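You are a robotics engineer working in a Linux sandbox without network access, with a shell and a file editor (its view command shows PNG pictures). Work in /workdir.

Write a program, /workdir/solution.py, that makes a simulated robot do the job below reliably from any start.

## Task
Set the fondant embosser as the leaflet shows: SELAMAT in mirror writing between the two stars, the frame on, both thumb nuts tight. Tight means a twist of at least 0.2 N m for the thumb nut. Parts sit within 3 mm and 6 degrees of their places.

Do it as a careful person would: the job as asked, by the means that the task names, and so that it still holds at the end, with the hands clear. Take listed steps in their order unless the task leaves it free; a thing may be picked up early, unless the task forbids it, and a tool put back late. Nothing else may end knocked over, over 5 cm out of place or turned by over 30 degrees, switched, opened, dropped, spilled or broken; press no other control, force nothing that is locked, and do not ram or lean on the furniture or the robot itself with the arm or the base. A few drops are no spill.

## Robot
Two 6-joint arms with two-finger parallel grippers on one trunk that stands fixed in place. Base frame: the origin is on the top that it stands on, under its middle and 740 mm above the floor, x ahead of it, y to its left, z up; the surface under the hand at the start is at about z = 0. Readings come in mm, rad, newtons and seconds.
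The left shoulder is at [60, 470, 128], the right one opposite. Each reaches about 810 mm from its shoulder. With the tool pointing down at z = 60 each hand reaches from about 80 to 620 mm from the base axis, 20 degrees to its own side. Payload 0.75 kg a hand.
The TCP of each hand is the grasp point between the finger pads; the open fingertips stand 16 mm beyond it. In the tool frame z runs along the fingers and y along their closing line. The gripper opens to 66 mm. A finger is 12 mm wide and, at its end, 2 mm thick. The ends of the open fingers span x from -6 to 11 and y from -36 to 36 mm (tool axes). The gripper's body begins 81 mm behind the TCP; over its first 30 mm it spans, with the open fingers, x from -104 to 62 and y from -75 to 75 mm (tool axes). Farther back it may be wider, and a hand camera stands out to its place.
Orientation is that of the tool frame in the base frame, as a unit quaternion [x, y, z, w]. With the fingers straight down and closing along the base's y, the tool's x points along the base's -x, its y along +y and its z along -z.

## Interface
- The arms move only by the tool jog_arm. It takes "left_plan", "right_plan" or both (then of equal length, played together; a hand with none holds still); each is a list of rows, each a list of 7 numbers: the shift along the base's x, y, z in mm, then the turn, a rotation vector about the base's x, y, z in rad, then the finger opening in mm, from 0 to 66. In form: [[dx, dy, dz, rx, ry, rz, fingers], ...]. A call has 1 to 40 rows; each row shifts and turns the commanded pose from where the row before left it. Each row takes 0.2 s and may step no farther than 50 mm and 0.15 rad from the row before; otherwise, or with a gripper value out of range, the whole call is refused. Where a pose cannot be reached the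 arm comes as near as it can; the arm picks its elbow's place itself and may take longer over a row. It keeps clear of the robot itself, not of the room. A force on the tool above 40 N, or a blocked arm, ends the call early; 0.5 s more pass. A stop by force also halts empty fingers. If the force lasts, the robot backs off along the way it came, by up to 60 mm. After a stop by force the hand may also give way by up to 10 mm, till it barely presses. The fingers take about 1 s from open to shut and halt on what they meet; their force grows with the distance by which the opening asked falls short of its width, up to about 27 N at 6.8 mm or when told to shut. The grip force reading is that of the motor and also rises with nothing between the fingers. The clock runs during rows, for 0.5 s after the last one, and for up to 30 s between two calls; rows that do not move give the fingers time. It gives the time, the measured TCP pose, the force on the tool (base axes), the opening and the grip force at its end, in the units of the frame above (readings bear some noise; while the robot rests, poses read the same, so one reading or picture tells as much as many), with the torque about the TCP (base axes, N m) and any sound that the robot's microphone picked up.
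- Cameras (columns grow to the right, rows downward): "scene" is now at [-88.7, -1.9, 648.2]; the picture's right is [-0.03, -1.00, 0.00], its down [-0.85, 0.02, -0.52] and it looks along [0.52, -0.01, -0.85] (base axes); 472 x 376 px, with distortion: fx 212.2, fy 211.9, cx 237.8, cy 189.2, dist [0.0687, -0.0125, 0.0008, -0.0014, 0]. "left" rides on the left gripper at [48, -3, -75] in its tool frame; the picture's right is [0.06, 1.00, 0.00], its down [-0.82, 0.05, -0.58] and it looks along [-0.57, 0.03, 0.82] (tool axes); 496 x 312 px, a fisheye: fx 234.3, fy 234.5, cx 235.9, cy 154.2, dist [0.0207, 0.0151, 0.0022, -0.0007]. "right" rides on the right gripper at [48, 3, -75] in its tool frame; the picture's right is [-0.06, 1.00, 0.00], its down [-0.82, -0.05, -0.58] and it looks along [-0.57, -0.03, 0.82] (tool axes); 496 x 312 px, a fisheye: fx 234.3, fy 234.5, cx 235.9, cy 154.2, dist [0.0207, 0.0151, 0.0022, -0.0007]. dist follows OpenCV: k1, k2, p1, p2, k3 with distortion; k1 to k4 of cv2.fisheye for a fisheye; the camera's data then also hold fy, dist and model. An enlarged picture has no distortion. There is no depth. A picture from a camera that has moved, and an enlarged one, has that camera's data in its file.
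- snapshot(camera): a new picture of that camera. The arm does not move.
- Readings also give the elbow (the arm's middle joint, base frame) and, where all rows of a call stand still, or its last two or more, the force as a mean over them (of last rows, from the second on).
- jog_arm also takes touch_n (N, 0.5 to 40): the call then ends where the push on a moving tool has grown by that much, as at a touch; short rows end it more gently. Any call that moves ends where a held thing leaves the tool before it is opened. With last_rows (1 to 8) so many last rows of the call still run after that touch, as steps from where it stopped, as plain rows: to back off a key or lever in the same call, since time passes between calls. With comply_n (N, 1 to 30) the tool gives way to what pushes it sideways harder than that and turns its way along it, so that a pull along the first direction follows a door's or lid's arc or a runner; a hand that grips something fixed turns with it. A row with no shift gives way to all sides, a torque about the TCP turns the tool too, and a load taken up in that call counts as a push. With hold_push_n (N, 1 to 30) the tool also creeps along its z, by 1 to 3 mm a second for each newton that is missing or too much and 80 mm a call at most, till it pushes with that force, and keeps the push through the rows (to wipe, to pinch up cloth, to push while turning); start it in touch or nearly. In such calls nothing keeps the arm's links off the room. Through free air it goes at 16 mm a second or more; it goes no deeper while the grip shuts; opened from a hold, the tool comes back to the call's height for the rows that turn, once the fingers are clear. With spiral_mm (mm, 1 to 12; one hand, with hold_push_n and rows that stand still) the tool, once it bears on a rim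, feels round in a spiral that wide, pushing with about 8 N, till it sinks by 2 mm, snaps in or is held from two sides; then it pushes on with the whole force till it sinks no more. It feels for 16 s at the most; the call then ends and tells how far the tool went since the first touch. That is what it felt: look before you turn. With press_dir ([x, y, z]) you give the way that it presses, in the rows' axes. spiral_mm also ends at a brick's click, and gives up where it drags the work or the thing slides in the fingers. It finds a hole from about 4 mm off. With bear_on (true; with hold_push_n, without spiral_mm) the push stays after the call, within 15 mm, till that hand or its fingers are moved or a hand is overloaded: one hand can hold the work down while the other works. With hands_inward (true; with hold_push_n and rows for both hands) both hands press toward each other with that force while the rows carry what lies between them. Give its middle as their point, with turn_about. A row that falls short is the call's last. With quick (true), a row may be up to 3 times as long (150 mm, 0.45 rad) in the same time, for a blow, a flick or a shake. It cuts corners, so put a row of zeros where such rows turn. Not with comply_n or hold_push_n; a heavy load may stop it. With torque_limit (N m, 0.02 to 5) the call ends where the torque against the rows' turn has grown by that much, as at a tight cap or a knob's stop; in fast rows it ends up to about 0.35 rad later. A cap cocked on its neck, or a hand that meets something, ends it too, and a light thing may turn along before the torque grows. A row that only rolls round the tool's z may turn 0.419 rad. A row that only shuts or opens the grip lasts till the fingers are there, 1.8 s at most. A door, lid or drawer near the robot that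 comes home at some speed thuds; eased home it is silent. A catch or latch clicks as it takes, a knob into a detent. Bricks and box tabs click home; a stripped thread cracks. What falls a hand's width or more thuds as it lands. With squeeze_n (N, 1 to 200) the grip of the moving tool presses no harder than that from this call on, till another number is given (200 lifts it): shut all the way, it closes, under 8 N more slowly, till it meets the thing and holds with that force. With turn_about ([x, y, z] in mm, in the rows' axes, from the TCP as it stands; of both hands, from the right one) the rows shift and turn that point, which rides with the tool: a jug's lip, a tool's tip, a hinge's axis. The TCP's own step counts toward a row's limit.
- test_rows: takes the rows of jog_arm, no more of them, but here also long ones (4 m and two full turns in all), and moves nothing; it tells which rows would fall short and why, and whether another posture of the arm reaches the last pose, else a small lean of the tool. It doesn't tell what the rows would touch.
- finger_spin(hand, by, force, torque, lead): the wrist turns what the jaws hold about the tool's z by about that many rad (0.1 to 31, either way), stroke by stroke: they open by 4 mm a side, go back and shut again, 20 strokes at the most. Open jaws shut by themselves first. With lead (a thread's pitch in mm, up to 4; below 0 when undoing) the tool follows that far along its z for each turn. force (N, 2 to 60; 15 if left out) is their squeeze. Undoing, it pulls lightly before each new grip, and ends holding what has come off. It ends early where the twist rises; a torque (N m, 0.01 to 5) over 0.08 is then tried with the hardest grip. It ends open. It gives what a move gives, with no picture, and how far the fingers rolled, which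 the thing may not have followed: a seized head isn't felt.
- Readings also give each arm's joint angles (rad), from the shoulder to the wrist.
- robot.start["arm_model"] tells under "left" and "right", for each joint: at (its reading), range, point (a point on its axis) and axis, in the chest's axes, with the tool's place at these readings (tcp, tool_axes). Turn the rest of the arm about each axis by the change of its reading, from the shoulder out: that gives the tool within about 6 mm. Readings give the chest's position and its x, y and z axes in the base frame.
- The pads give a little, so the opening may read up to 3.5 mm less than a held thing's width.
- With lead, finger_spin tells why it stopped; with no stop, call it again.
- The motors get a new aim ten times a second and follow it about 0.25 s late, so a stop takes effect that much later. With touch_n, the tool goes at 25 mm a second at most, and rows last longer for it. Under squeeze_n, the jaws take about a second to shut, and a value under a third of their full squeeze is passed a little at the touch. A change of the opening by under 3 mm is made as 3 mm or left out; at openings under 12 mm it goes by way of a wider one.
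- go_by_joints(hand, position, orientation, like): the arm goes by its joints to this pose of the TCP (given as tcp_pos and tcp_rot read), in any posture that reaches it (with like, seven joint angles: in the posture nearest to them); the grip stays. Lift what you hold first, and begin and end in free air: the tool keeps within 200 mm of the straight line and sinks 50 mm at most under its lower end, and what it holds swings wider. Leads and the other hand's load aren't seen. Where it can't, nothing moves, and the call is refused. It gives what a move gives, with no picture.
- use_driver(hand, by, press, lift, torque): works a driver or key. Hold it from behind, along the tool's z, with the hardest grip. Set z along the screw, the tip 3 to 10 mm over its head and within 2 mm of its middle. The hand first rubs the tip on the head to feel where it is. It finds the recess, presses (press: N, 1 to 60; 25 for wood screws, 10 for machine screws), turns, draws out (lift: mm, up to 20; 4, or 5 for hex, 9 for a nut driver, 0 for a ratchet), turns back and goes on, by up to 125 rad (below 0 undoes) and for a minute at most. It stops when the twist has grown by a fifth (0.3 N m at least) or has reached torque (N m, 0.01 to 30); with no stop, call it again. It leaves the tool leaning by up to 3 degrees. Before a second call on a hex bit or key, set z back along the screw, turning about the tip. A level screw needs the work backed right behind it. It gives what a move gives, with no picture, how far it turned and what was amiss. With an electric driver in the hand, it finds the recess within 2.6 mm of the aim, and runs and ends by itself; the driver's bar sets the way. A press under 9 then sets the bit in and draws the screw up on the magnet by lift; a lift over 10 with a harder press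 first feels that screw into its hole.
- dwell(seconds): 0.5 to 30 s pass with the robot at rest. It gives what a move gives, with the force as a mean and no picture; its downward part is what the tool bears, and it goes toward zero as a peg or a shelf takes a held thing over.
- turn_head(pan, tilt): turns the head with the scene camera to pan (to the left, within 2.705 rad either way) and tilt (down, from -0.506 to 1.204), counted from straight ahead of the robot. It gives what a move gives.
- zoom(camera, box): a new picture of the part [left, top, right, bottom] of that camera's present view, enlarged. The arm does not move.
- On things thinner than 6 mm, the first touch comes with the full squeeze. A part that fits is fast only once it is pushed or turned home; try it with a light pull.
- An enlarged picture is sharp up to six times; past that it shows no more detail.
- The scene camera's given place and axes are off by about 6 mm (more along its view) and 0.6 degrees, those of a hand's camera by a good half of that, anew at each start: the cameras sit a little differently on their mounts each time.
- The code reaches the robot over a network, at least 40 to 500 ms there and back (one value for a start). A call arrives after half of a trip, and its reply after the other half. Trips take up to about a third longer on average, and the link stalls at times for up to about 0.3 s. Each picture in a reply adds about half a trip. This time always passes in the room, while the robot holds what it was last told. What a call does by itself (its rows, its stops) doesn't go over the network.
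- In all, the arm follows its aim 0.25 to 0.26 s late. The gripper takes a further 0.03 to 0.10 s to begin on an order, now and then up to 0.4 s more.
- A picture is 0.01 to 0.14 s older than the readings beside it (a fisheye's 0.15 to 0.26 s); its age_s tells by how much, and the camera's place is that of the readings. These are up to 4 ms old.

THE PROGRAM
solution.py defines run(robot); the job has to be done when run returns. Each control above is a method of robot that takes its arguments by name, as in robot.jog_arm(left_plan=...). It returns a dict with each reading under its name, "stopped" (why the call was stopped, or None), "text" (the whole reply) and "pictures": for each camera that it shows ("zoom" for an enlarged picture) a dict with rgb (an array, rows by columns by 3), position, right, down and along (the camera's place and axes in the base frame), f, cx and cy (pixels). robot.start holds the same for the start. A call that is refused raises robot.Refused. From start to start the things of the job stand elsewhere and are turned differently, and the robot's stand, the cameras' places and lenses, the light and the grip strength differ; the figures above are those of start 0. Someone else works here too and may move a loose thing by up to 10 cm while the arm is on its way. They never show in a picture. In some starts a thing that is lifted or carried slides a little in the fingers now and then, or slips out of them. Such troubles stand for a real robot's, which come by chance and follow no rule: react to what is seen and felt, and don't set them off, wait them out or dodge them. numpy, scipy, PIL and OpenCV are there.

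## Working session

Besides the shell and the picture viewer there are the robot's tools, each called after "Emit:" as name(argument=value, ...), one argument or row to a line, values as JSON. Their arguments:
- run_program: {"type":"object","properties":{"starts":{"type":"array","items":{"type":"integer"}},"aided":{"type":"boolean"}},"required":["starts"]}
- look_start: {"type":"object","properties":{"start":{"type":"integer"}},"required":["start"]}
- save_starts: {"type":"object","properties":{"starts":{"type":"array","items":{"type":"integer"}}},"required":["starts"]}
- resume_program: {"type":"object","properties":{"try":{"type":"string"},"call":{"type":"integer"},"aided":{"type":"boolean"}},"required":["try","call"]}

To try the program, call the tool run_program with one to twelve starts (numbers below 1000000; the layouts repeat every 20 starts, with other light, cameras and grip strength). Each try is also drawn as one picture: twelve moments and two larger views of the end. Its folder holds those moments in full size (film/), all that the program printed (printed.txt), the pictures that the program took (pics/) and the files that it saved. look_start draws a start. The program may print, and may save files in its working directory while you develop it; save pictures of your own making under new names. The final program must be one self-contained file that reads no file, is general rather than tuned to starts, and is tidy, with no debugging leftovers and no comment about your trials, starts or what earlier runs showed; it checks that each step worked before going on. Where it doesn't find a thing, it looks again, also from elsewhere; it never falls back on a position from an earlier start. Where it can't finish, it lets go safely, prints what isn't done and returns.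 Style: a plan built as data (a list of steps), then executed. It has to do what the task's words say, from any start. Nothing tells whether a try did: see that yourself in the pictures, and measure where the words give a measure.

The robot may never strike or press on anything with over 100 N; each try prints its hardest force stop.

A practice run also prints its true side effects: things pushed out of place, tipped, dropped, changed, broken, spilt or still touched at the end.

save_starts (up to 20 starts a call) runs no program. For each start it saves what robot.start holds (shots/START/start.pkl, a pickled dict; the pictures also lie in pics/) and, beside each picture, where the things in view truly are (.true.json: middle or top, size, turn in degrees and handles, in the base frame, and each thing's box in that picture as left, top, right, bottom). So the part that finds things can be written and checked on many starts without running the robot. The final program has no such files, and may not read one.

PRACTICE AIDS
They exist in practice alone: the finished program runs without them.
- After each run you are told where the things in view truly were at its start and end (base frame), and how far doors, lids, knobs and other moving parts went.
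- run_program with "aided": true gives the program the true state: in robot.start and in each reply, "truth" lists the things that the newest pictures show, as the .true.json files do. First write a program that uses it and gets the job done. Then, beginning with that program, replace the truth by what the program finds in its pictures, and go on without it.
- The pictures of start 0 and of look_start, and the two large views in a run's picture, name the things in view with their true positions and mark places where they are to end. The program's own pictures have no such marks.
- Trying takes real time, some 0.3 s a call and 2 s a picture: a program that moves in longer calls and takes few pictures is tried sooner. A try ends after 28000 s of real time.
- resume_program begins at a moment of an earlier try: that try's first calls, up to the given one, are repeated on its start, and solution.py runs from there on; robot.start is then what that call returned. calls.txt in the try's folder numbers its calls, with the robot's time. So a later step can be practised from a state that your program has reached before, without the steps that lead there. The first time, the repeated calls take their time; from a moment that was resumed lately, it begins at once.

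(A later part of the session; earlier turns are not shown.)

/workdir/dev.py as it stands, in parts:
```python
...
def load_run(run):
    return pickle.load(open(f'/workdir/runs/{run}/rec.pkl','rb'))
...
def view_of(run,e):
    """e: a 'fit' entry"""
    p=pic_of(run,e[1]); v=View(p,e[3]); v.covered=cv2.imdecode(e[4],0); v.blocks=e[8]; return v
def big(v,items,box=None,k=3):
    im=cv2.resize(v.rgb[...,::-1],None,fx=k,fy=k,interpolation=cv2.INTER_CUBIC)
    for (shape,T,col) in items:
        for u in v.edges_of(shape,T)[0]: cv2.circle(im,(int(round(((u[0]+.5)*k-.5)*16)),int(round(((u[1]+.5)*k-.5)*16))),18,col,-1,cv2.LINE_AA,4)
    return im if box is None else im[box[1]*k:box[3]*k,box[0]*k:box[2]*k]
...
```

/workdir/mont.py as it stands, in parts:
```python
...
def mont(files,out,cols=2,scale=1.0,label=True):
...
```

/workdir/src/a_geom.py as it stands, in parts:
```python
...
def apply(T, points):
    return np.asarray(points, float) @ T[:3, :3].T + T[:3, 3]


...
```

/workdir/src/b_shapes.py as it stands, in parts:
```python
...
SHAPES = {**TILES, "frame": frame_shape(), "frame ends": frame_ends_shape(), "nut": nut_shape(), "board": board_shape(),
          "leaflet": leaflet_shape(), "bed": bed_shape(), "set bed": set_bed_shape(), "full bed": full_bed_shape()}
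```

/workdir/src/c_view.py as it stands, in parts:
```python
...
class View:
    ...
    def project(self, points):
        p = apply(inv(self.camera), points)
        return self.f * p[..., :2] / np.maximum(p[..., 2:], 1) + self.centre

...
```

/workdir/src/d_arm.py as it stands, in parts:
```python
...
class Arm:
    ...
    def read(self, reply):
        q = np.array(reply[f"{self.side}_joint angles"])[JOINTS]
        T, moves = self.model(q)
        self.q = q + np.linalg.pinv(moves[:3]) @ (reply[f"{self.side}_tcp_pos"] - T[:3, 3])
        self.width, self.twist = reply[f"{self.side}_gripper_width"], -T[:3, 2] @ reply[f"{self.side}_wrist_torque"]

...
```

```bash
cd /workdir && cat src/e_world.py
```

```text
# ---------------------------------------------------------------- what stands where

BOARD = ((-150, -420, 0), (150, 420, BOARD_TOP))
FRAME_REST = ((66, -124, BOARD_TOP), (134, 124, BOARD_TOP + 10))
RESTS = [((66, y - 5, BOARD_TOP), (134, y + 5, BOARD_TOP + 10)) for y in (-118, 118)]
BED = [((-40, -160, 0), (40, 160, POCKET_FLOOR)), ((-28.5, -156, 0), (28.5, 156, PLATE_TOP)),
       *[((-4, y - 4, 0), (4, y + 4, STUD_TOP)) for y in (-STUD_Y, STUD_Y)]]
SEATED_TILE = [((-13, -12.5, 0), (13, 12.5, BODY_TOP)), ((-10.5, -10, 0), (10.5, 10, GLYPH_TOP))]
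LEAFLET = ((0, -218, 0), (100, 218, 285))
TABLE = ((-2000, -2000, -50), (2000, 2000, 0))
TRUNK = [((-90, -30, 0), (30, 30, 700)), ((-60, -60, 0), (60, 60, 12))]

SURE, FROM_AFAR = spread(1.5, 1.5, 0.015, 0.02), spread(3, 3, 0.06, 0.06)

# A seat's pose is in the bed's axes. Above it lie the rim on which a part lands if it misses, the height from which
# it is lined up, and the height at which it may be let go. The slack is how well it has to be lined up.
Seat = collections.namedtuple("Seat", "name kind pose rim hover home slack")
TILE_SEATS = [Seat(f"the {glyph} in pocket {k + 1}", glyph, flat(0, (4 - k) * PITCH, POCKET_FLOOR),
                   PLATE_TOP - POCKET_FLOOR, 27, 2.2, (0.4, 1.5, 0.02, 0.01)) for k, glyph in enumerate(ROW)]
FRAME_SEAT = Seat("the frame", "frame", flat(0, 0, FRAME_LEVEL), STUD_TOP - FRAME_LEVEL, 14, 4,
                  (0.5, 1.5, 0.008, 0.003))
NUT_SEATS = [Seat(f"the {side} thumb nut", "nut", flat(0, y, NUT_LEVEL), STUD_TOP - NUT_LEVEL, 14, 12,
                  (0.5, 1.5, 0.015, 0.1)) for side, y in (("left", STUD_Y), ("right", -STUD_Y))]
SEATS = [*TILE_SEATS, FRAME_SEAT, *NUT_SEATS]


class Thing:
    """A tile (its kind is its glyph, or "?" while that can't be read), the frame or a nut."""

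    def __init__(self, kind, T, doubt=SURE):
        self.kind, self.pose, self.doubt = kind, T, doubt

    @property
    def shape(self):
        return SHAPES[self.kind]

    @property
    def blocks(self):
        return [(self.pose, box) for box in (self.shape.boxes if self.kind == "frame" else [self.shape.bounds])]


def twins(kind):
    """The turns that leave a part looking the same."""
    count = 12 if kind == "nut" else 2 if kind in ("S", "*", "?", "frame") else 1
    return [flat(0, 0, 0, 2 * np.pi * k / count) for k in range(count)]


def offset_from(goal, thing):
    """The step from the goal to the thing, leaving out turns that make no difference."""
    step = min((step_between(goal @ twin, thing.pose) for twin in twins(thing.kind)), key=lambda s: norm(s[3:]))
    return step - np.r_[0, 0, 0, goal[:3, 2]] * (goal[:3, 2] @ step[3:]) * (thing.kind == "nut")


def gap_to(obstacles, points):
    poses, boxes = obstacles
    return box_gap((points - poses[:, None, :3, 3]) @ poses[:, :3, :3], (boxes[:, :1], boxes[:, 1:])).min()


def sole(kind, T):
    """The height of the lowest corner of a part with this pose."""
    return apply(T, corners(SHAPES[kind].bounds))[:, 2].min()


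def squaring(T, normal):
    """The turn that lays the nearest face of a part with this pose flat against a plane."""
    face = T[:3, np.abs(normal @ T[:3, :3]).argmax()]
    return np.cross(face, normal) * np.sign(face @ normal)


def fallen(kind, T, level):
    """The pose of a part that has fallen back onto its lowest face, at this level."""
    T = moved(T, (0, 0, 0, *squaring(T, Z)))
    return raised(T, level - sole(kind, T))


class World:
    def __init__(self, feet):
        self.bed = self.board = self.leaflet = None
        self.feet, self.things = feet, []

    def on_table(self, points):
        """Which points lie on the table round the board, and off the arms' feet."""
        off_feet = [np.linalg.norm((points - foot)[:, :2], axis=1) > 115 for foot in self.feet]
        return np.all(off_feet, 0) & (np.abs(apply(inv(self.board), points)[:, 1]) < 530)

    def level(self, x, y):
        """The height of what lies under this place."""
        return BOARD_TOP * (box_gap(apply(inv(self.board), (x, y, 1)), BOARD) < 0) + PLATE_TOP * self.over_bed(x, y)

    def over_bed(self, x, y, margin=0):
        return box_gap(apply(inv(self.bed), (x, y, BOARD_TOP + 1)), SHAPES["bed"].bounds) < margin

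    def lacking(self):
        """How many parts of each kind are yet to be found; a tile that can't be read stands for any."""
        lack = collections.Counter(seat.kind for seat in SEATS)
        lack.subtract(thing.kind for thing in self.things)
        lack["?"] += sum(lack[glyph] for glyph in GLYPHS)
        return lack

    def rename(self, thing, glyph):
        """If that makes one too many of the glyph, another tile was misread from afar."""
        thing.kind = glyph
        for other in self.things:
            if other is not thing and other.kind == glyph and other.doubt is not SURE and self.lacking()[glyph] < 0:
                other.kind = "?"

    def at_seat(self, seat):
        """The part that a hand has seen in the seat, if it is the right one. A nut may be anywhere on its stud."""
        aside, above = {"nut": (6, 10), "frame": (6, 2.2)}.get(seat.kind, (2.5, 2.2))
        for thing in (thing for thing in self.things if thing.kind == seat.kind and thing.doubt is SURE):
            off = offset_from(self.bed @ seat.pose, thing)
            if norm(off[:2]) < aside and off[2] < above and norm(off[3:]) < 0.09:
                return thing
        return None

    def seated(self):
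        return [thing for thing in map(self.at_seat, SEATS) if thing is not None]

    def move_bed(self, T):
        """The bed lies loose; what sits on it goes with it."""
        bed = flat(*T[:2, 3], BOARD_TOP, yaw_of(T))
        for thing in self.seated():
            thing.pose = bed @ inv(self.bed) @ thing.pose
        self.bed = bed

    def bed_now(self):
        """The bed's shape with as much of the assembly as is on it, and the parts that this shape includes."""
        tiles, frame = [self.at_seat(seat) for seat in TILE_SEATS], self.at_seat(FRAME_SEAT)
        if not all(tiles):
            return SHAPES["bed"], []
        return (SHAPES["full bed"], tiles + [frame]) if frame else (SHAPES["set bed"], tiles)

    def next_part(self, seat):
        """The part to be dealt with next for this seat: one astray on the bed, the uppermost first, one that fits,
        or one yet unread."""
        seated, goal = self.seated(), self.bed @ seat.pose
        loose = sorted((t for t in self.things if t not in seated), key=lambda t: norm(t.pose[:3, 3] - goal[:3, 3]))
        astray = sorted((t for t in loose if self.over_bed(*t.pose[:2, 3], 5)), key=lambda t: -t.pose[2, 3])
        fitting = [t for kind in (seat.kind, "?") for t in loose if t.kind == kind]
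        return next(iter(astray + fitting), None)

    def clamped(self, thing):
        """Whether a part that comes later in the assembly holds this one down."""
        later = {"nut": [], "frame": NUT_SEATS}.get(thing.kind, [FRAME_SEAT, *NUT_SEATS])
        return any(map(self.at_seat, later)) and self.over_bed(*thing.pose[:2, 3]) and thing.pose[2, 3] < 38

    def resting(self, shape, T, eye):
        """The pose shifted along the line of sight from the eye, to the farthest place where there is room for it,
        but not through the board."""
        shifts = np.arange(-40, 70, 0.5)[:, None] * unit(eye - T[:3, 3])
        points = apply(T, shape.edges[::2, :3]) + shifts[:, None]
        gaps = np.array(list(map(functools.partial(gap_to, self.obstacles()), points)))
        soles = np.c_[points.mean(1)[:, :2], points[..., 2].min(1) + 2]
        sunk = np.cumsum(box_gap(apply(inv(self.board), soles[::-1]), BOARD) < 0)[::-1] > 0
        return moved(T, shifts[np.argmax((gaps > -2) & ~sunk)] + 2.2 * unit(eye - T[:3, 3]))

    def covers(self, thing):
        """What may hide a part of the thing."""
        return self.blocks(thing) + [(self.bed, box) for box in SHAPES["bed"].boxes[1:]]

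    def blocks(self, *but):
        return [block for thing in self.things if thing not in but for block in thing.blocks]

    def obstacles(self, but=None):
        """An array of poses and one of boxes."""
        fixed = [(np.eye(4), box) for box in [TABLE, *TRUNK]] + [(self.board, box) for box in [BOARD, *RESTS]]
        fixed += [(self.bed, box) for box in BED] + [(self.leaflet, LEAFLET)] * (self.leaflet is not None)
        row = [tile for tile in map(self.at_seat, TILE_SEATS) if tile not in (None, but)]
        loose = [(tile.pose, box) for tile in row for box in SEATED_TILE] + self.blocks(but, *row)
        return [np.array(column, float) for column in zip(*fixed, *loose)]

    def free_spots(self, but, arms):
        """Level places with room round them: two that all the arms reach well, and one near each arm."""
        if but.kind == "frame":
            return [apply(self.board, np.mean(FRAME_REST, 0)) + 5 * Z]
        grid = np.array([(x, y, self.level(x, y) + 6) for x in range(120, 440, 10) for y in range(-300, 301, 10)])
        blocks = [(np.eye(4), TRUNK[1]), (self.board, FRAME_REST), (self.bed, SHAPES["bed"].bounds), *self.blocks(but)]
        room = np.min([box_gap(apply(inv(T), grid), box) for T, box in blocks], 0)
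        rim = np.abs(apply(inv(self.board), grid)[:, :2]) - BOARD[1][:2]
        comfort = np.minimum(np.minimum(room, np.abs(rim.max(1)) + 6), 42) - 8 * (grid[:, 2] < BOARD_TOP)
        reach = [np.linalg.norm(grid[:, :2] - arm.pivots[0][:2], axis=1) for arm in arms]
        strains = [np.maximum(np.max(reach, 0) - 500, 0) / 4] * 2 + [np.abs(r - 380) / 10 for r in reach]
        spots = []
        for strain in strains:
            best = np.argmax(comfort - strain)
            if comfort[best] > 20:
                spots.append(grid[best] - 6 * Z)
            comfort[np.linalg.norm(grid - grid[best], axis=1) < 35] = 0
        return spots


# ---------------------------------------------------------------- how to hold a part, and by which way to bring it

Grasp = collections.namedtuple("Grasp", "pose width cost")
Leg = collections.namedtuple("Leg", "arm grasp start end last")

DOWN = np.diag([-1.0, 1, -1])
HAND = np.array(list(itertools.product((-104, -50, 0, 62), (-75, -38, 0, 38, 75), (-81, -111, -150))), float)
SPARE_OPENING, CLEAR_HEIGHT = 12, 90


def grasps_of(kind):
    """Each grasp leans about the closing line; its pose is the tool's in the part's axes. A tile is held by the ends
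    of its body, by the ends of its foot, by its sides, or by its top and bottom. The frame is held across its width,
    deep between the fingers where there is room below it, or else by one rail."""
    def grasp(yaw, lean, height, beyond, aside, width, cost, tilt=0):
        hand = pose(turn(tilt * X) @ turn(yaw * Z) @ turn(np.radians(lean) * Y) @ DOWN, height * Z)
        return Grasp(hand @ pose(at=(-aside, 0, beyond - 16)), width, cost)

    ends = (np.pi / 2, -np.pi / 2)
    if kind == "frame":
        across = [grasp(yaw, lean, 4.5, beyond, 3.5, 52, cost + abs(lean) / 8)
                  for yaw in ends for lean in range(-18, 19, 6) for beyond, cost in ((7.5, 0), (2.7, 5))]
        rail = [grasp(yaw, lean, 0, beyond, 3.5, 12, cost)
                for yaw in ends for lean in (0, -15, 15) for beyond, cost in ((5.5, 3), (3, 7))]
        return across + [held._replace(pose=pose(turn(roll * Y), (x, 0, 4)) @ held.pose, cost=held.cost + 4 * abs(roll))
                         for held in rail for x in (-20, 20) for roll in (0, -0.35, 0.35)]
    above, below = ([s * lean for lean in leans for s in (-1, 1)] for leans in ((25, 40, 50, 65), (90, 115, 135, 165)))
    if kind == "nut":
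        return ([grasp(0, 0, 14, 6.5, 0, 27, 0)]
                + [grasp(yaw, lean, 14, 5, 3, 27, 1) for yaw in ends for lean in above]
                + [grasp(yaw, lean, 11.5, 4.5, 3, 27, 1) for yaw in ends for lean in below])
    return ([grasp(yaw, lean, 14, 6, 2.5, 26, abs(lean) / 8) for yaw in ends for lean in (0, -10, 10)]
            + [grasp(yaw, lean, 15, 4.5, 3, 26, 1) for yaw in ends for lean in above]
            + [grasp(yaw, lean, 17, 4, 3, 26, 1.5) for yaw in ends for lean in (-90, 90)]
            + [grasp(yaw, lean, 3, 4.5, 3, 34, 1.5) for yaw in ends for lean in below]
            + [grasp(yaw, lean, 12, 4.5, 3, 20, 3) for yaw in (0, np.pi) for lean in (0, *above, *below)]
            + [grasp(yaw, 0, 12, 4.5, 3, 23.5, 6, tilt) for yaw in (0, np.pi) for tilt in ends])


def aloft(tool):
    """The pose straight above, at which the hand and its load clear all that lies on the table."""
    return raised(tool, max(25, CLEAR_HEIGHT - tool[2, 3], 75 - apply(tool, HAND)[:, 2].min()))


def way_out(tool):
    """The steepest direction in which the open fingers leave what lies between them."""
    return unit(Z - tool[2, 1] * tool[:3, 1])


def strain_of(arm, grasp, T, obstacles):
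    """How awkward it is to hold a part in this pose, the more so if that went wrong before; None if the arm can't."""
    tool = T @ grasp.pose
    tilt = np.arccos(np.clip(-tool[2, 2], -1, 1))
    if tilt > 0.9 or norm((tool[:3, 3] - 200 * tool[:3, 2] - arm.pivots[0])[:2]) > 620:
        return None
    hand = gap_to(obstacles, apply(tool, HAND))
    q = arm.joints_for(tool) if hand > 10 else None
    above = None if q is None else arm.joints_for(aloft(tool), q)
    if above is None:
        return None
    elbow, wrist = np.minimum(q, above)[[ELBOW, WRIST]]
    if elbow < 0.55 or wrist < 0.35 or min(arm.leeway(q), arm.leeway(above)) < 0.15:
        return None
    fingers = np.vstack(finger_points(grasp.width) + finger_points(grasp.width + SPARE_OPENING))
    gap = gap_to(obstacles, np.vstack([apply(tool, fingers) + out * way_out(tool) for out in (0, 10, 20)]))
    foot = arm.foot_gap(q, np.vstack([HAND, fingers]))
    if gap < -0.5 or foot < -12:
        return None
    mishaps = sum(norm(step_between(tool, other) / (30, 30, 150, 0.2, 0.2, 0.2)) < 1 for other in arm.mishaps)
    return (2 * tilt + max(0, 3 - gap) + max(0, 35 - hand) / 8 + 8 * max(0, 0.85 - elbow) + 4 * max(0, 0.6 - wrist)
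            + 3 * max(0, abs(q[ROLL]) - 2.5) + max(0, 10 - foot) / 2 + 3 * mishaps)


def rests_of(world, arms, thing):
    """The poses in which a part may be put down on the way: upright, on one of its sides, or as it lies now."""
    spots = world.free_spots(thing, arms)
    if thing.kind == "frame":
        return [flat(*spot, yaw_of(world.board) + yaw) for spot in spots for yaw in (0, np.pi)]
    stances = [turn(k * np.pi / 2 * X) for k in (0, -1, 1)]
    if max(stance[2] @ thing.pose[2, :3] for stance in stances) < 0.6:
        stances.append(thing.pose[:3, :3])
    rests = []
    for stance in stances:
        points = corners(thing.shape.bounds) @ stance.T
        laid = pose(stance, -np.r_[points.mean(0)[:2], points[:, 2].min()])
        rests += [flat(*spot, k * np.pi / 4) @ laid for spot in spots for k in range(8)]
    return rests


def tipped(rest, grasp, kind, angle):
    """The rest pose tipped about the closing line, onto an edge from which the part falls back by itself."""
    T = moved(rest, np.r_[0, 0, 0, angle * (rest @ grasp.pose)[:3, 1]])
    return raised(T, sole(kind, rest) - sole(kind, T))


def first_leg(world, arms, thing, goal):
    """The first leg of the easiest way that takes the thing to the goal, or with no goal, to stand upright.
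    None if there is no way."""
    obstacles, rests = world.obstacles(thing), rests_of(world, arms, thing)
    holds = list(itertools.product(arms, grasps_of(thing.kind)))

    def swing(end):
        return norm(step_between(thing.pose, end)[3:]) * {"frame": 10, "nut": 0}.get(thing.kind, 0.1)

    def blindness(grasp, end):
        """The hand's camera should look toward the bed's middle, so that much of the bed shows."""
        inward = (world.bed - end)[:2, 3]
        return (norm(inward) + inward @ (end @ grasp.pose)[:2, 0]) / 92

    def strains(T):
        found = {k: strain_of(arm, grasp, T, obstacles) for k, (arm, grasp) in enumerate(holds)}
        return {k: strain + holds[k][1].cost for k, strain in found.items() if strain is not None}

    @functools.cache
    def putting(k, index):
        (arm, grasp), rest = holds[k], rests[index]
        angles = (0, -0.2, 0.2, -0.36, 0.36) if rest[2, 2] > 0.9 and grasp.pose[2, 2] > -0.9 else (0,)
        ends = [(tipped(rest, grasp, thing.kind, angle), 4 * abs(angle)) for angle in angles]
        found = [(strain_of(arm, grasp, end, obstacles), extra + swing(end), end) for end, extra in ends]
        return min(((s + extra, end) for s, extra, end in found if s is not None), key=lambda f: f[0], default=None)

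    def onward(k, strain, end, last):
        """The cost of the way that goes on with this hold to the end, and that way's first leg."""
        cost, leg = reached[k]
        return cost + strain, leg._replace(end=end, last=last) if leg.end is None else leg

    taking, finishes, reached = functools.cache(lambda index: strains(rests[index])), [], {}
    for end in [] if goal is None else [goal @ twin for twin in twins(thing.kind)]:
        finishes += [(k, strain + swing(end) + blindness(holds[k][1], end), end)
                     for k, strain in strains(raised(end, 3)).items()
                     if holds[k][1].pose[2, 2] < -0.95 and holds[k][1].width > 20]
    for start in [thing.pose @ twin for twin in twins("nut")] if thing.kind == "nut" else [thing.pose]:
        for k, strain in strains(start).items():
            if k not in reached or strain < reached[k][0]:
                reached[k] = strain, Leg(*holds[k], start, None, False)
    for _ in range(4):
        ways = [onward(k, strain, end, True) for k, strain, end in finishes if k in reached]
        further = dict(reached)
        for index, rest in enumerate([] if ways else rests):
            puts = [onward(k, *putting(k, index), False) for k in reached if putting(k, index)]
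            if not puts:
                continue
            cost, leg = min(puts, key=lambda put: put[0])
            if goal is None and rest[2, 2] > 0.9:
                ways.append((cost, leg))
            for k, strain in taking(index).items():
                if k not in further or cost + strain + 10 < further[k][0]:
                    further[k] = cost + strain + 10, leg
        if ways:
            return min(ways, key=lambda way: way[0])[1]
        reached = further
    return None
```

```bash
cd /workdir && for s in 222 233 249; do echo "=== $s"; n=$(grep -n "slipped" runs/051_start$s/notes.txt | tail -1 | cut -d: -f1); sed -n "$n,\$p" runs/051_start$s/notes.txt | cut -c1-200 | head -70; done
```

```text
=== 222
TROUBLE the part has slipped out of the fingers 
STEP free_hands both hands 278 596.5
STEP survey the parts 280 604.4
CALL 281 snapshot {'camera': 'scene'} taken
bed 0.81 [308.99  20.23  13.89   0.01  -0.03   0.41]
frame 0.84 [427.94  21.08  25.68  -0.08  -0.51   0.31]
  seat * True 0.79 [ 0.31 -0.58  0.01 -0.39  0.23  0.01]
  seat T True 0.71 [-0.35 -0.24  0.2   1.27  0.09  0.47]
  seat A True 0.77 [-0.27  0.36 -0.16  0.25 -0.34 -0.26]
  seat M True 0.72 [ 0.27 -0.82  0.21 -1.48 -0.   -0.02]
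  seat A True 0.8 [ 0.59  0.39 -0.37  0.21  0.02  0.16]
  seat L True 0.62 [ 0.47  1.13 -0.14  0.95 -0.25  0.25]
  peak nut 0.54 [[ 434. -236.   26.]]
  found nut ('nut', 0, 1.51, 1)
  peak nut 0.6 [[ 432. -190.   26.]]
  found nut ('nut', 0, 1.54, 1)
  peak ? 0.65 [[356.   0.  26.]]
  found E 1.21 ('E', 1, 1.21, 9) ('?', 90, 0.79, 0) ('?', 180, 0.85, 0) ('?', 14, 1.13, 5)
  peak ? 0.58 [[288. 386.  26.]]
  found S 1.3 ('S', 1, 1.3, 21) ('?', 89, 0.89, 0) ('?', 179, 0.83, 0) ('S', 2, 1.3, 21)
  peak ? 0.24 [[124. 374.  26.]]
  found ? 1.0 ('?', 0, 0.77, 2) ('?', 90, 0.96, 1) ('?', 180, 0.94, 0) ('?', 118, 1.12, 2)
STEP seat the E in pocket 7 296 604.4
  see E 298 0.58 [-1.73  0.17 -1.52 -1.34  4.65 -3.76]
  read E True
  see E 299 0.61 [-0.02 -0.31 -0.06 -0.66 -0.04 -0.4 ]
  bed 299 0.81 [-0.02  0.01  0.37  0.04  0.08  0.04]
STEP seat the E in pocket 7 299 632.3
leg E right True [317.12   0.91  49.47] tilt 5.39 [309.43 -29.04  26.  ] lean 0.0 26
  see E 302 0.56 [ 0.47 -0.94  1.64 -1.2  -0.45 -0.84]
TROUBLE the part is not where it was 
STEP free_hands both hands 303 643.9
STEP survey the parts 304 649.7
CALL 305 snapshot {'camera': 'scene'} taken
bed 0.8 [308.96  20.3   13.94  -0.01  -0.03   0.39]
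frame 0.84 [427.94  21.08  25.68  -0.07  -0.52   0.31]
  seat * True 0.79 [ 0.31 -0.63  0.   -0.36  0.24  0.02]
  seat T True 0.72 [-0.34 -0.33  0.2   1.24  0.09  0.51]
  seat A True 0.76 [-0.26  0.29 -0.16  0.26 -0.34 -0.24]
  seat M True 0.72 [ 0.29 -0.89  0.24 -1.46 -0.    0.  ]
  seat A True 0.8 [ 0.61  0.32 -0.36  0.21  0.02  0.17]
  seat L True 0.62 [ 0.5   1.08 -0.11  0.96 -0.24  0.32]
  peak nut 0.54 [[ 434. -236.   26.]]
  found nut ('nut', 0, 1.51, 1)
  peak nut 0.6 [[ 432. -190.   26.]]
  found nut ('nut', 0, 1.52, 1)
  peak ? 0.65 [[356.   0.  26.]]
  found E 1.19 ('E', 1, 1.19, 7) ('?', 90, 0.71, 0) ('?', 180, 0.86, 0) ('?', 14, 1.11, 3)
  peak ? 0.59 [[288. 386.  26.]]
  found S 1.3 ('S', 1, 1.3, 21) ('?', 89, 0.88, 0) ('?', 179, 0.82, 1) ('S', 2, 1.31, 21)
  peak ? 0.24 [[118. 370.  26.]]
  found ? 0.99 ('?', 1, 0.77, 1) ('?', 90, 0.93, 1) ('?', 180, 0.93, 0) ('?', 122, 1.11, 0)
STEP seat the E in pocket 7 320 649.7
  see E 322 0.6 [-1.76 -0.11 -1.44 -2.51  4.67 -4.27]
  read E True
  see E 323 0.59 [-0.08  0.07  0.15 -0.02  0.12 -0.05]
  bed 323 0.8 [-0.24 -0.03  0.42  0.01  0.05  0.02]
STEP seat the E in pocket 7 323 679.3
leg E right True [317.13   1.03  49.58] tilt 5.85 [309.55 -28.9   26.  ] lean 0.0 26
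  see E 326 0.58 [ 0.38 -0.83  0.18 -1.31 -0.11 -0.6 ]
  peak ? 0.16 [[ 318. -162.   26.]]
  found ? 0.55 ('?', 0, 0.55, 15) ('?', 90, 0.36, 0) ('?', 180, 0.34, 0) ('?', 61, 0.62, 0)
  peak ? 0.29 [[ 176. -206.   26.]]
  found ? 0.66 ('?', 1, 0.35, 1) ('?', 91, 0.55, 4) ('?', 180, 0.5, 0) ('?', 144, 0.78, 0)
  peak ? 0.27 [[ 178. -130.   26.]]
  found ? 0.6 ('?', 1, 0.52, 5) ('?', 90, 0.59, 0) ('?', 179, 0.54, 0) ('?', 75, 0.72, 1)
  peak ? 0.22 [[ 178. -190.   26.]]
  found ? 0.65 ('?', 1, 0.38, 3) ('?', 91, 0.51, 1) ('?', 180, 0.66, 0) ('?', 134, 0.77, 1)
  peak ? 0.21 [[ 178. -222.   26.]]
  found ? 0.49 ('?', 1, 0.36, 3) ('?', 91, 0.53, 1) ('?', 180, 0.49, 0) ('?', 145, 0.61, 1)
=== 233
TROUBLE the part has slipped out of the fingers 
STEP free_hands both hands 196 356.4
STEP survey the parts 197 362.2
CALL 198 snapshot {'camera': 'scene'} taken
bed 0.78 [298.97 -32.12  14.08   0.03  -0.01  -0.11]
frame 0.84 [418.81 -32.2   24.68  -0.25  -0.73  -0.33]
  seat * True 0.7 [-0.41  0.34  0.31  0.04 -0.14  0.17]
  seat T True 0.73 [-0.24  0.84  0.01  0.9   0.24  0.67]
  seat A True 0.8 [-0.28  0.52  0.43  0.39 -0.05  0.28]
  peak nut 0.55 [[ 420. -244.   26.]]
  found nut ('nut', 1, 1.49, 1)
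  peak nut 0.59 [[ 434. -296.   26.]]
  found nut ('nut', 0, 1.49, 1)
  peak ? 0.81 [[394. 168.  26.]]
  found A 1.56 ('A', 3, 1.56, 19)
  peak ? 0.75 [[ 374. -340.   26.]]
  found * 1.61 ('*', 1, 1.61, 21)
  peak ? 0.7 [[398. 332.  26.]]
  found E 1.34 ('E', 1, 1.34, 11)
  peak ? 0.67 [[312. -12.  26.]]
  found L 1.51 ('?', 1, 0.97, 5) ('?', 90, 1.32, 2) ('?', 180, 1.16, 0) ('L', 70, 1.63, 7)
  peak ? 0.63 [[ 196. -134.   26.]]
  found ? 1.74 ('?', 2, 1.74, 15) ('?', 88, 1.39, 0) ('?', 179, 1.39, 0) ('?', 3, 1.74, 15)
  peak ? 0.61 [[324. 304.  26.]]
  found S 1.49 ('S', 0, 1.49, 20)
STEP seat the M in pocket 4 213 362.2
  see L 215 0.82 [ 4.39  0.25 -4.26 -2.44 -0.19 -0.3 ]
  read E False
  see L 216 0.84 [-0.03 -0.14 -0.36  0.01  0.    0.1 ]
  bed 216 0.83 [-0.51  0.07  0.09  0.03  0.09  0.04]
STEP seat the M in pocket 4 216 382.0
leg L right False [298.82   0.13  35.96] tilt 67.58 [ 360. -240.   14.] lean 25.0 26
  see L 219 0.5 [ 0.   -2.7  -0.78 -1.04  1.23 -1.19]
  peak ? 1.16 [[268. 492.  26.]]
  found ? 1.17 ('?', 1, 1.0, 1) ('?', 89, 1.17, 2) ('?', 179, 0.93, 2) ('?', 63, 1.29, 3)
  peak ? 0.95 [[398.  56.  26.]]
  found ? 0.98 ('?', 0, 0.66, 2) ('?', 90, 0.85, 15) ('?', 180, 0.59, 0) ('?', 76, 1.1, 2)
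  peak ? 0.52 [[302. -10.  26.]]
  found ? 1.03 ('L', 1, 0.98, 9) ('?', 90, 1.01, 1) ('?', 180, 0.88, 0) ('?', 46, 1.15, 5)
  peak ? 0.49 [[188. 430.  26.]]
  found ? 1.1 ('?', 1, 0.83, 1) ('?', 88, 0.95, 0) ('?', 178, 0.78, 1) ('?', 97, 1.22, 0)
STEP seat the M in pocket 4 220 402.4
leg ? right False [ 196.25 -133.72   14.41] tilt 2.12 [210.   0.  14.] lean 0.0 26
  see ? 222 0.31 [-7.62  3.57  0.33  0.79 -1.53 -0.83]
  peak ? 0.53 [[ 232. -220.   26.]]
  found L 1.65 ('L', 2, 1.65, 26)
  peak ? 0.38 [[ 166. -172.   26.]]
  found ? 0.78 ('?', 0, 0.47, 4) ('?', 90, 0.66, 1) ('?', 180, 0.62, 0) ('?', 163, 0.9, 0)
STEP seat the M in pocket 4 224 438.2
leg ? left False [273.5  581.98   8.84] tilt 62.53 [370.   250.    15.99] lean 50.0 26
  see ? 227 0.46 [ 4.12  4.85  5.54 -0.01  1.59 -1.99]
TROUBLE the part is not where it was 
STEP free_hands both hands 228 457.9
STEP survey the parts 229 461.9
CALL 230 snapshot {'camera': 'scene'} taken
bed 0.76 [299.   -32.13  14.05   0.03  -0.01  -0.12]
frame 0.84 [418.78 -32.21  24.71  -0.24  -0.73  -0.32]
  seat * True 0.72 [-0.42  0.35  0.3   0.04 -0.13  0.18]
  seat T True 0.73 [-0.26  0.87 -0.01  0.9   0.24  0.67]
  seat A True 0.8 [-0.3   0.53  0.41  0.38 -0.05  0.3 ]
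  peak nut 0.55 [[ 434. -298.   26.]]
  found nut ('nut', 0, 1.49, 1)
  peak nut 0.6 [[ 420. -244.   26.]]
  found nut ('nut', 1, 1.47, 1)
  peak ? 0.8 [[394. 168.  26.]]
  found A 1.55 ('A', 2, 1.55, 20)
  peak ? 0.73 [[ 372. -340.   26.]]
  found * 1.61 ('*', 1, 1.61, 21)
  peak ? 0.69 [[398. 332.  26.]]
  found E 1.32 ('E', 2, 1.32, 11) ('?', 89, 0.95, 2) ('?', 179, 0.87, 0) ('E', 6, 1.4, 11)
=== 249
TROUBLE the part has slipped out of the fingers 
STEP free_hands both hands 350 628.0
STEP survey the parts 352 635.5
CALL 353 snapshot {'camera': 'scene'} taken
bed 0.75 [305.27 -34.3   13.89   0.03   0.01  -0.81]
frame 0.84 [424.73 -35.7   25.05  -0.02  -0.66  -0.84]
  seat * True 0.68 [ 0.14  0.42 -0.    0.39 -0.14 -0.01]
  seat T True 0.79 [-0.49  0.58 -0.07  0.9  -0.41  0.48]
  seat A True 0.78 [-0.43  0.85 -0.1   0.99 -0.65 -0.2 ]
  seat M True 0.76 [-0.17 -0.17  0.04 -1.77 -0.09 -0.17]
  seat A True 0.74 [-0.63 -0.53  0.18 -0.25 -0.63 -0.1 ]
  seat L True 0.67 [-0.33  0.65  0.12  0.82 -0.57 -0.25]
  seat E False 0.53 [-0.12 -2.39  0.22  0.24  0.   -0.39]
  peak nut 0.59 [[ 420. -322.   26.]]
  found nut ('nut', 0, 1.41, 266)
  peak nut 0.6 [[ 404. -254.   26.]]
  found nut ('nut', 0, 1.49, 1)
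  peak nut 0.36 [[ 606. -240.   26.]]
  found nut ('nut', 80, 0.77, 266)
  peak ? 0.81 [[ 380. -378.   26.]]
  found * 1.66 ('*', 0, 1.66, 25)
  peak ? 0.77 [[464. 262.  26.]]
  found S 1.52 ('S', 1, 1.52, 17)
  peak ? 0.77 [[318. -90.  26.]]
  found E 1.49 ('E', 0, 1.37, 10) ('?', 90, 1.13, 0) ('?', 180, 1.17, 0) ('E', 18, 1.61, 9)
STEP seat the E in pocket 7 368 635.5
  see E 370 0.51 [ 4.99 -7.55 -1.82  3.94  1.06  0.14]
  peak ? 0.11 [[312. 152.  26.]]
  found ? 0.49 ('?', 0, 0.38, 0) ('?', 90, 0.42, 0) ('?', 180, 0.55, 0) ('?', 63, 0.5, 1)
TROUBLE the part is not where it was 
STEP free_hands both hands 371 662.2
STEP survey the parts 372 672.1
CALL 373 snapshot {'camera': 'scene'} taken
bed 0.74 [305.34 -34.27  13.86   0.02   0.04  -0.84]
frame 0.84 [424.19 -35.73  25.68   0.13  -0.58  -0.72]
  seat * True 0.69 [ 0.04  0.33 -0.05  0.3  -0.16 -0.09]
  seat T True 0.79 [-0.56  0.56 -0.12  0.9  -0.41  0.49]
  seat A True 0.78 [-0.49  0.83 -0.15  0.98 -0.66 -0.18]
  seat M True 0.76 [-0.23 -0.19  0.01 -1.77 -0.1  -0.16]
  seat A True 0.74 [-0.63 -0.56  0.16 -0.25 -0.66 -0.06]
  seat L True 0.66 [-0.35  0.54  0.11  0.75 -0.59 -0.18]
  seat E False 0.5 [-0.08 -2.19  0.27  0.23  0.04 -0.31]
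  peak nut 0.58 [[ 420. -322.   26.]]
  found nut ('nut', 0, 1.41, 266)
  peak nut 0.6 [[ 404. -254.   26.]]
  found nut ('nut', 0, 1.48, 1)
  peak nut 0.35 [[ 606. -240.   26.]]
  found nut ('nut', 86, 0.73, 266)
  peak ? 0.81 [[ 380. -378.   26.]]
  found * 1.67 ('*', 0, 1.67, 26)
  peak ? 0.79 [[318. -90.  26.]]
  found E 1.49 ('E', 0, 1.39, 13) ('?', 90, 1.12, 2) ('?', 179, 1.18, 0) ('E', 18, 1.61, 9)
  peak ? 0.78 [[464. 262.  26.]]
  found S 1.54 ('S', 1, 1.54, 17)
STEP seat the E in pocket 7 388 672.1
  see E 390 0.5 [ 7.92 -6.93 -4.89  3.31 -0.4   0.77]
  peak ? 0.43 [[ 168. -174.   26.]]
  found ? 0.87 ('?', 0, 0.67, 1) ('?', 90, 0.85, 3) ('?', 180, 0.83, 0) ('?', 150, 0.99, 1)
  peak ? 0.33 [[ 170. -158.   26.]]
  found ? 0.89 ('?', 1, 0.67, 0) ('?', 90, 0.82, 3) ('?', 180, 0.74, 0) ('?', 113, 1.01, 1)
  peak ? 0.24 [[ 170. -190.   26.]]
  found ? 0.88 ('?', 0, 0.59, 2) ('?', 90, 0.83, 2) ('?', 180, 0.8, 0) ('?', 157, 1.0, 0)
  peak ? 0.2 [[ 172. -142.   26.]]
  found ? 0.78 ('?', 0, 0.66, 4) ('?', 91, 0.52, 1) ('?', 180, 0.56, 0) ('?', 123, 0.9, 0)
  peak ? 0.53 [[ 522. -190.   26.]]
  found ? 1.08 ('?', 0, 0.98, 15) ('?', 89, 1.1, 5) ('?', 179, 1.14, 0) ('?', 74, 1.11, 9)
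  peak ? 0.5 [[ 530. -176.   26.]]
  found ? 1.0 ('?', 0, 0.98, 12) ('?', 90, 1.06, 1) ('?', 180, 1.02, 0) ('?', 40, 1.09, 4)
  peak ? 0.48 [[ 538. -160.   26.]]
  found ? 0.87 ('?', 0, 0.87, 11) ('?', 90, 0.92, 1) ('?', 180, 0.85, 0) ('?', 45, 0.97, 6)
```

```bash
cd /workdir && ls runs/051_start222 | head -20; ls runs/051_start222/pics | grep -E "^(298|299|302)"; ls runs/051_start233/pics | grep -E "^(215|216|219)"; ls runs/051_start249/pics | grep -E "^(370|390)"; cat src/z_debug.py; cat mont.py | head -30
```

```text
calls.txt
film
film.png
notes.txt
pics
printed.txt
rec.pkl
solution.py
299_zoom.json
299_zoom.png
370_zoom.json
370_zoom.png
import pickle, time
np.set_printoptions(precision=2, suppress=True, linewidth=170)
REC, NOTES = [], open("notes.txt", "w")
def note(*a):
    _print(*[np.round(x, 2) if isinstance(x, float) else np.r_[x[:3], np.degrees(x[3:])] if isinstance(x, np.ndarray) and x.shape == (6,) else x for x in a], file=NOTES, flush=True)
def record(*a):
    REC.append(copy.deepcopy(a))
def dump():
    pickle.dump(REC, open("rec.pkl", "wb"))
class Spy:
    def __init__(s, r): s.r = r; s.start = r.start; s.Refused = r.Refused; s.n = 0; s.pics = 0; s.truth = s.first_truth = r.start.get("truth"); s.time = 0
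    def patch(s):
        s.start = dict(s.start); s.start["pictures"] = dict(s.start.get("pictures") or {})
        for c in ("left", "right", "scene"):
            if c not in s.start["pictures"]: s.start["pictures"][c] = s.snapshot(camera=c)["pictures"][c]
        if STATIC: s.first_truth = STATIC
    def __getattr__(s, name):
        def call(**kw):
            if s.n > MAXCALLS: raise TooLong()
            r = getattr(s.r, name)(**kw); s.n += 1; s.time = r.get("time", s.time)
            if r.get("pictures"): s.pics += 1
            if r.get("truth"): s.truth = r["truth"]
            if r.get("stopped"): note("STOPPED", s.n, name, r["stopped"])
            if name not in ("jog_arm", "zoom", "test_rows"): note("CALL", s.n, name, kw, r["text"][:600].split("time")[0])
            record("call", s.n, name, kw, {k: v for k, v in r.items() if k != "pictures"})
            return r
        return call
_fit = View.fit
def _spied(self, shape, expected, cov, tries=4):
    f = _fit(self, shape, expected, cov, tries)
    name = next((k for k, v in SHAPES.items() if v is shape), "other")
    record("fit", SPY[0].n, name, self.camera, cv2.imencode(".png", self.covered)[1], expected, cov, tuple(f), self.blocks)
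    return f
View.fit = _spied
SPY = []
MAXCALLS = 1400
class TooLong(Exception): pass
_run = run
def run(robot):
    SPY.append(Spy(robot)); t = time.process_time(); SPY[0].patch()
    try:
        _run(SPY[0])
    except TooLong:
        print("TOO LONG")
    finally:
        dump(); print("calls", SPY[0].n, "pictures", SPY[0].pics, "cpu", round(time.process_time() - t))
_print, _said = print, set()
def print(*a):
    line = " ".join(map(str, a))[:150]
    if line not in _said: _print(line)
    _said.add(line)

def tilt_of(T):
    return float(np.arccos(np.clip(T[2, 2], -1, 1)))
import sys,cv2,numpy as np
def mont(files,out,cols=2,scale=1.0,label=True):
    ims=[cv2.imread(f) if isinstance(f,str) else f for f in files]
    ims=[cv2.resize(i,None,fx=scale,fy=scale,interpolation=cv2.INTER_CUBIC if scale>1 else cv2.INTER_AREA) for i in ims]
    h=max(i.shape[0] for i in ims);w=max(i.shape[1] for i in ims)
    rows=(len(ims)+cols-1)//cols
    M=np.zeros((rows*h,cols*w,3),np.uint8)
    for k,i in enumerate(ims):
        r,c=divmod(k,cols); M[r*h:r*h+i.shape[0],c*w:c*w+i.shape[1]]=i
        if label and isinstance(files[k],str): cv2.putText(M,files[k].split('/')[-1][:-4],(c*w+2,r*h+12),cv2.FONT_HERSHEY_SIMPLEX,0.45,(0,255,0),1)
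    cv2.imwrite(out,M)
if __name__=='__main__':
    mont(sys.argv[4:],sys.argv[1],int(sys.argv[2]),float(sys.argv[3]))
```

```bash
cd /workdir && for s in 222 233 249; do ls runs/051_start$s/pics | grep png | tr '\n' ' ' | sed 's/_zoom.png//g'; echo; done; cat runs/051_start249/calls.txt | sed -n 366,374p | cut -c1-150
```

```text
000_left.png 000_right.png 000_scene.png 005_scene.png 006_scene.png 007 008 009 010 011 012 013 014 015 016 017 018 019 020 021 025 026 029 032 036 040 041 045 048 052 057 059 073_scene.png 074 075 076 077 078 079 080 081 082 083 084 085 086 087 088 091 093 101 107 111 113 124 126 132 135 140 142 152 157 161 163 177_scene.png 178 179 180 181 182 183 184 185 186 187 188 189 190 191 192 195 196 198 200 208 211 219 222 227 229 236 239 248 251 256 258 265 267 273 276 280 282 290 292 296 299 304 306 319_scene.png 320 321 322 323 324 325 326 327 328 329 330 331 332 333 334 336 337 341 342 344_scene.png 345 346 347 348 349 350 351 352 353 354 355 356 357 358 359 361 362 366 369 372 376 379 383 385 388 390 393_scene.png 394 395 396 397 398 399 400 401 402 403 404 405 406 407 408 410 411 414 415 418_scene.png 419 420 421 422 423 424 425 426 427 428 429 430 431 432 433 435 436 438 440 444 447 451 454 456 459 461 464_scene.png 465 466 467 468 469 470 471 472 473 474 475 476 477 478 479 481 482 485 486 488_scene.png 489 490 491 492 493 494 495 496 497 498 499 500 501 502 503 505 506 
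000_left.png 000_right.png 000_scene.png 005_scene.png 006_scene.png 007 008 009 010 011 012 013 014 015 016 017 018 019 020 021 024 025 028 031 035 039 040 043 046 050 054 057 071_scene.png 072 073 074 075 076 077 078 079 080 081 082 083 084 085 086 089 091 098 100 103 106 111 114 130_scene.png 131 132 133 134 135 136 137 138 139 140 141 142 143 144 145 148 149 151 153 161 163 169 172 177 179 187 189 197 204 207 212 214 228_scene.png 229 230 231 232 233 234 235 236 237 238 239 240 241 242 243 246 247 251 252 255 257 261 262 264_scene.png 265 266 267 268 269 270 271 272 273 274 275 276 277 278 279 282 283 286 290 293 297 300 304 308 311 314 317_scene.png 318 319 320 321 322 323 324 325 326 327 328 329 330 331 332 334 335 339 340 342 346 348 350 353 356 359 361 365 367 369_scene.png 370 371 372 373 374 375 376 377 378 379 380 381 382 383 384 386 387 390 391 394 397 399 401 404 407 410 412 416 418 420_scene.png 421 422 423 424 425 426 427 428 429 430 431 432 433 434 435 
000_left.png 000_right.png 000_scene.png 005_scene.png 006_scene.png 007 008 009 010 011 012 013 014 015 016 017 018 019 020 021 024 025 028 031 035 039 040 043 046 050 055 057 067 070 079 083 090 092 110_scene.png 111 112 113 114 115 116 117 118 119 120 121 122 123 124 125 128 129 131 133 145 147 156 162 164 167 171 173 181 183 188 191 196 198 210_scene.png 211 212 213 214 215 216 217 218 219 220 221 222 223 224 225 228 229 232 234 242 244 251 255 259 261 270 272 281 290 293 297 299 311_scene.png 312 313 314 315 316 317 318 319 320 321 322 323 324 325 326 328 329 332_scene.png 333 334 335 336 337 338 339 340 341 342 343 344 345 346 347 349 351 360 362 370 373 378 380 393_scene.png 394 395 396 397 398 399 400 401 402 403 404 405 406 407 408 410 411 414_scene.png 415 416 417 418 419 420 421 422 423 424 425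 426 427 428 429 431 433 436 439 442 445 447 451 452 454 456 460 462 463 466_scene.png 467 468 469 470 471 472 473 474 475 476 477 478 479 480 481 483 485 487 491 493 496 499 502 504 507_scene.png 508 509 510 511 512 513 514 515 516 517 518 519 520 521 522 524 525 527_scene.png 528 529 530 531 532 533 534 535 536 537 538 539 540 541 542 544 546 548 552 554 557 559 563 565 567_scene.png 568 569 570 571 572 573 574 575 576 577 578 579 580 581 582 584 585 587_scene.png 588 589 590 591 592 593 594 595 596 597 598 599 600 601 602 
366 637.7 s zoom
367 637.8 s zoom
368 638.0 s zoom
369 662.2 s jog_arm
370 662.3 s zoom
371 662.6 s zoom
372 672.1 s jog_arm
373 672.2 s snapshot
374 672.4 s zoom
```

```bash
cd /workdir && cat dev.py | head -80
```

```text
import glob,pickle,json,time,sys
for f in sorted(glob.glob('/workdir/src/[a-y]_*.py')): exec(compile(open(f).read(),f,'exec'))
from mont import mont
np.set_printoptions(precision=2,suppress=True,linewidth=170)
def draw(v,shape,T,im=None,col=(0,255,0)):
    im=v.rgb[...,::-1].copy() if im is None else im
    for u in v.edges_of(shape,T)[0]: cv2.circle(im,(int(round(u[0]*16)),int(round(u[1]*16))),12,col,-1,cv2.LINE_AA,4)
    return im
import os
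def load_run(run):
    return pickle.load(open(f'/workdir/runs/{run}/rec.pkl','rb'))
@functools.cache
def _pics(run):
    ns=[e[1] for e in load_run(run) if e[0]=='call' and e[2]=='zoom']
    fs=sorted(glob.glob(f'/workdir/runs/{run}/pics/*_zoom.png'),key=lambda f:int(os.path.basename(f).split('_')[0]))
    return dict(zip(ns,fs))
def pic_of(run,n):
    f=_pics(run)[n]; p=json.load(open(f[:-4]+'.json')); p['rgb']=cv2.imread(f)[...,::-1].copy(); return p
def view_of(run,e):
    """e: a 'fit' entry"""
    p=pic_of(run,e[1]); v=View(p,e[3]); v.covered=cv2.imdecode(e[4],0); v.blocks=e[8]; return v
def big(v,items,box=None,k=3):
    im=cv2.resize(v.rgb[...,::-1],None,fx=k,fy=k,interpolation=cv2.INTER_CUBIC)
    for (shape,T,col) in items:
        for u in v.edges_of(shape,T)[0]: cv2.circle(im,(int(round(((u[0]+.5)*k-.5)*16)),int(round(((u[1]+.5)*k-.5)*16))),18,col,-1,cv2.LINE_AA,4)
    return im if box is None else im[box[1]*k:box[3]*k,box[0]*k:box[2]*k]
def tilt_of(T): return float(np.arccos(np.clip(T[2, 2], -1, 1)))
```

```bash
cd /workdir && cat > tmp/u1.py <<'E'
exec(open('/workdir/dev.py').read())
ims=[]
for run,ns in (('051_start222',(298,302,326)),('051_start233',(215,219)),('051_start249',(370,390))):
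    R=load_run(run)
    for n in ns:
        e=[e for e in R if e[0]=='fit' and e[1]==n][0]
        v=view_of(run,e); sh=SHAPES[e[2]]; T=e[7][0]
        c=v.project(apply(T,14*Z)).astype(int)
        h=70
        box=(max(0,c[0]-h),max(0,c[1]-h),c[0]+h,c[1]+h)
        a=big(v,[],box,3); b=big(v,[(sh,T,(0,200,0)),(sh,e[5],(0,0,255))][:1],box,3)
        cv2.putText(a,f'{run[-3:]} {n} {e[7][1]:.2f}',(2,14),0,0.5,(0,0,255),1)
        ims+=[a,b]
mont(ims,'m.png',4,0.9)
E
PYTHONPATH=. python3 tmp/u1.py
```

```text
Traceback (most recent call last):
  File "/workdir/tmp/u1.py", line 1, in <module>
    exec(open('/workdir/dev.py').read())
    ~~~~^^^^^^^^^^^^^^^^^^^^^^^^^^^^^^^^
  File "<string>", line 2, in <module>
  File "/workdir/src/a_geom.py", line 10, in <module>
    import cv2
ModuleNotFoundError: No module named 'cv2'
```

View /workdir/m.png

```text
The path /workdir/m.png does not exist. Please provide a valid path.
```

```bash
cd /workdir && PYTHONPATH=$PYTHONPATH:. python3 tmp/u1.py
```

```text
(no output)
```

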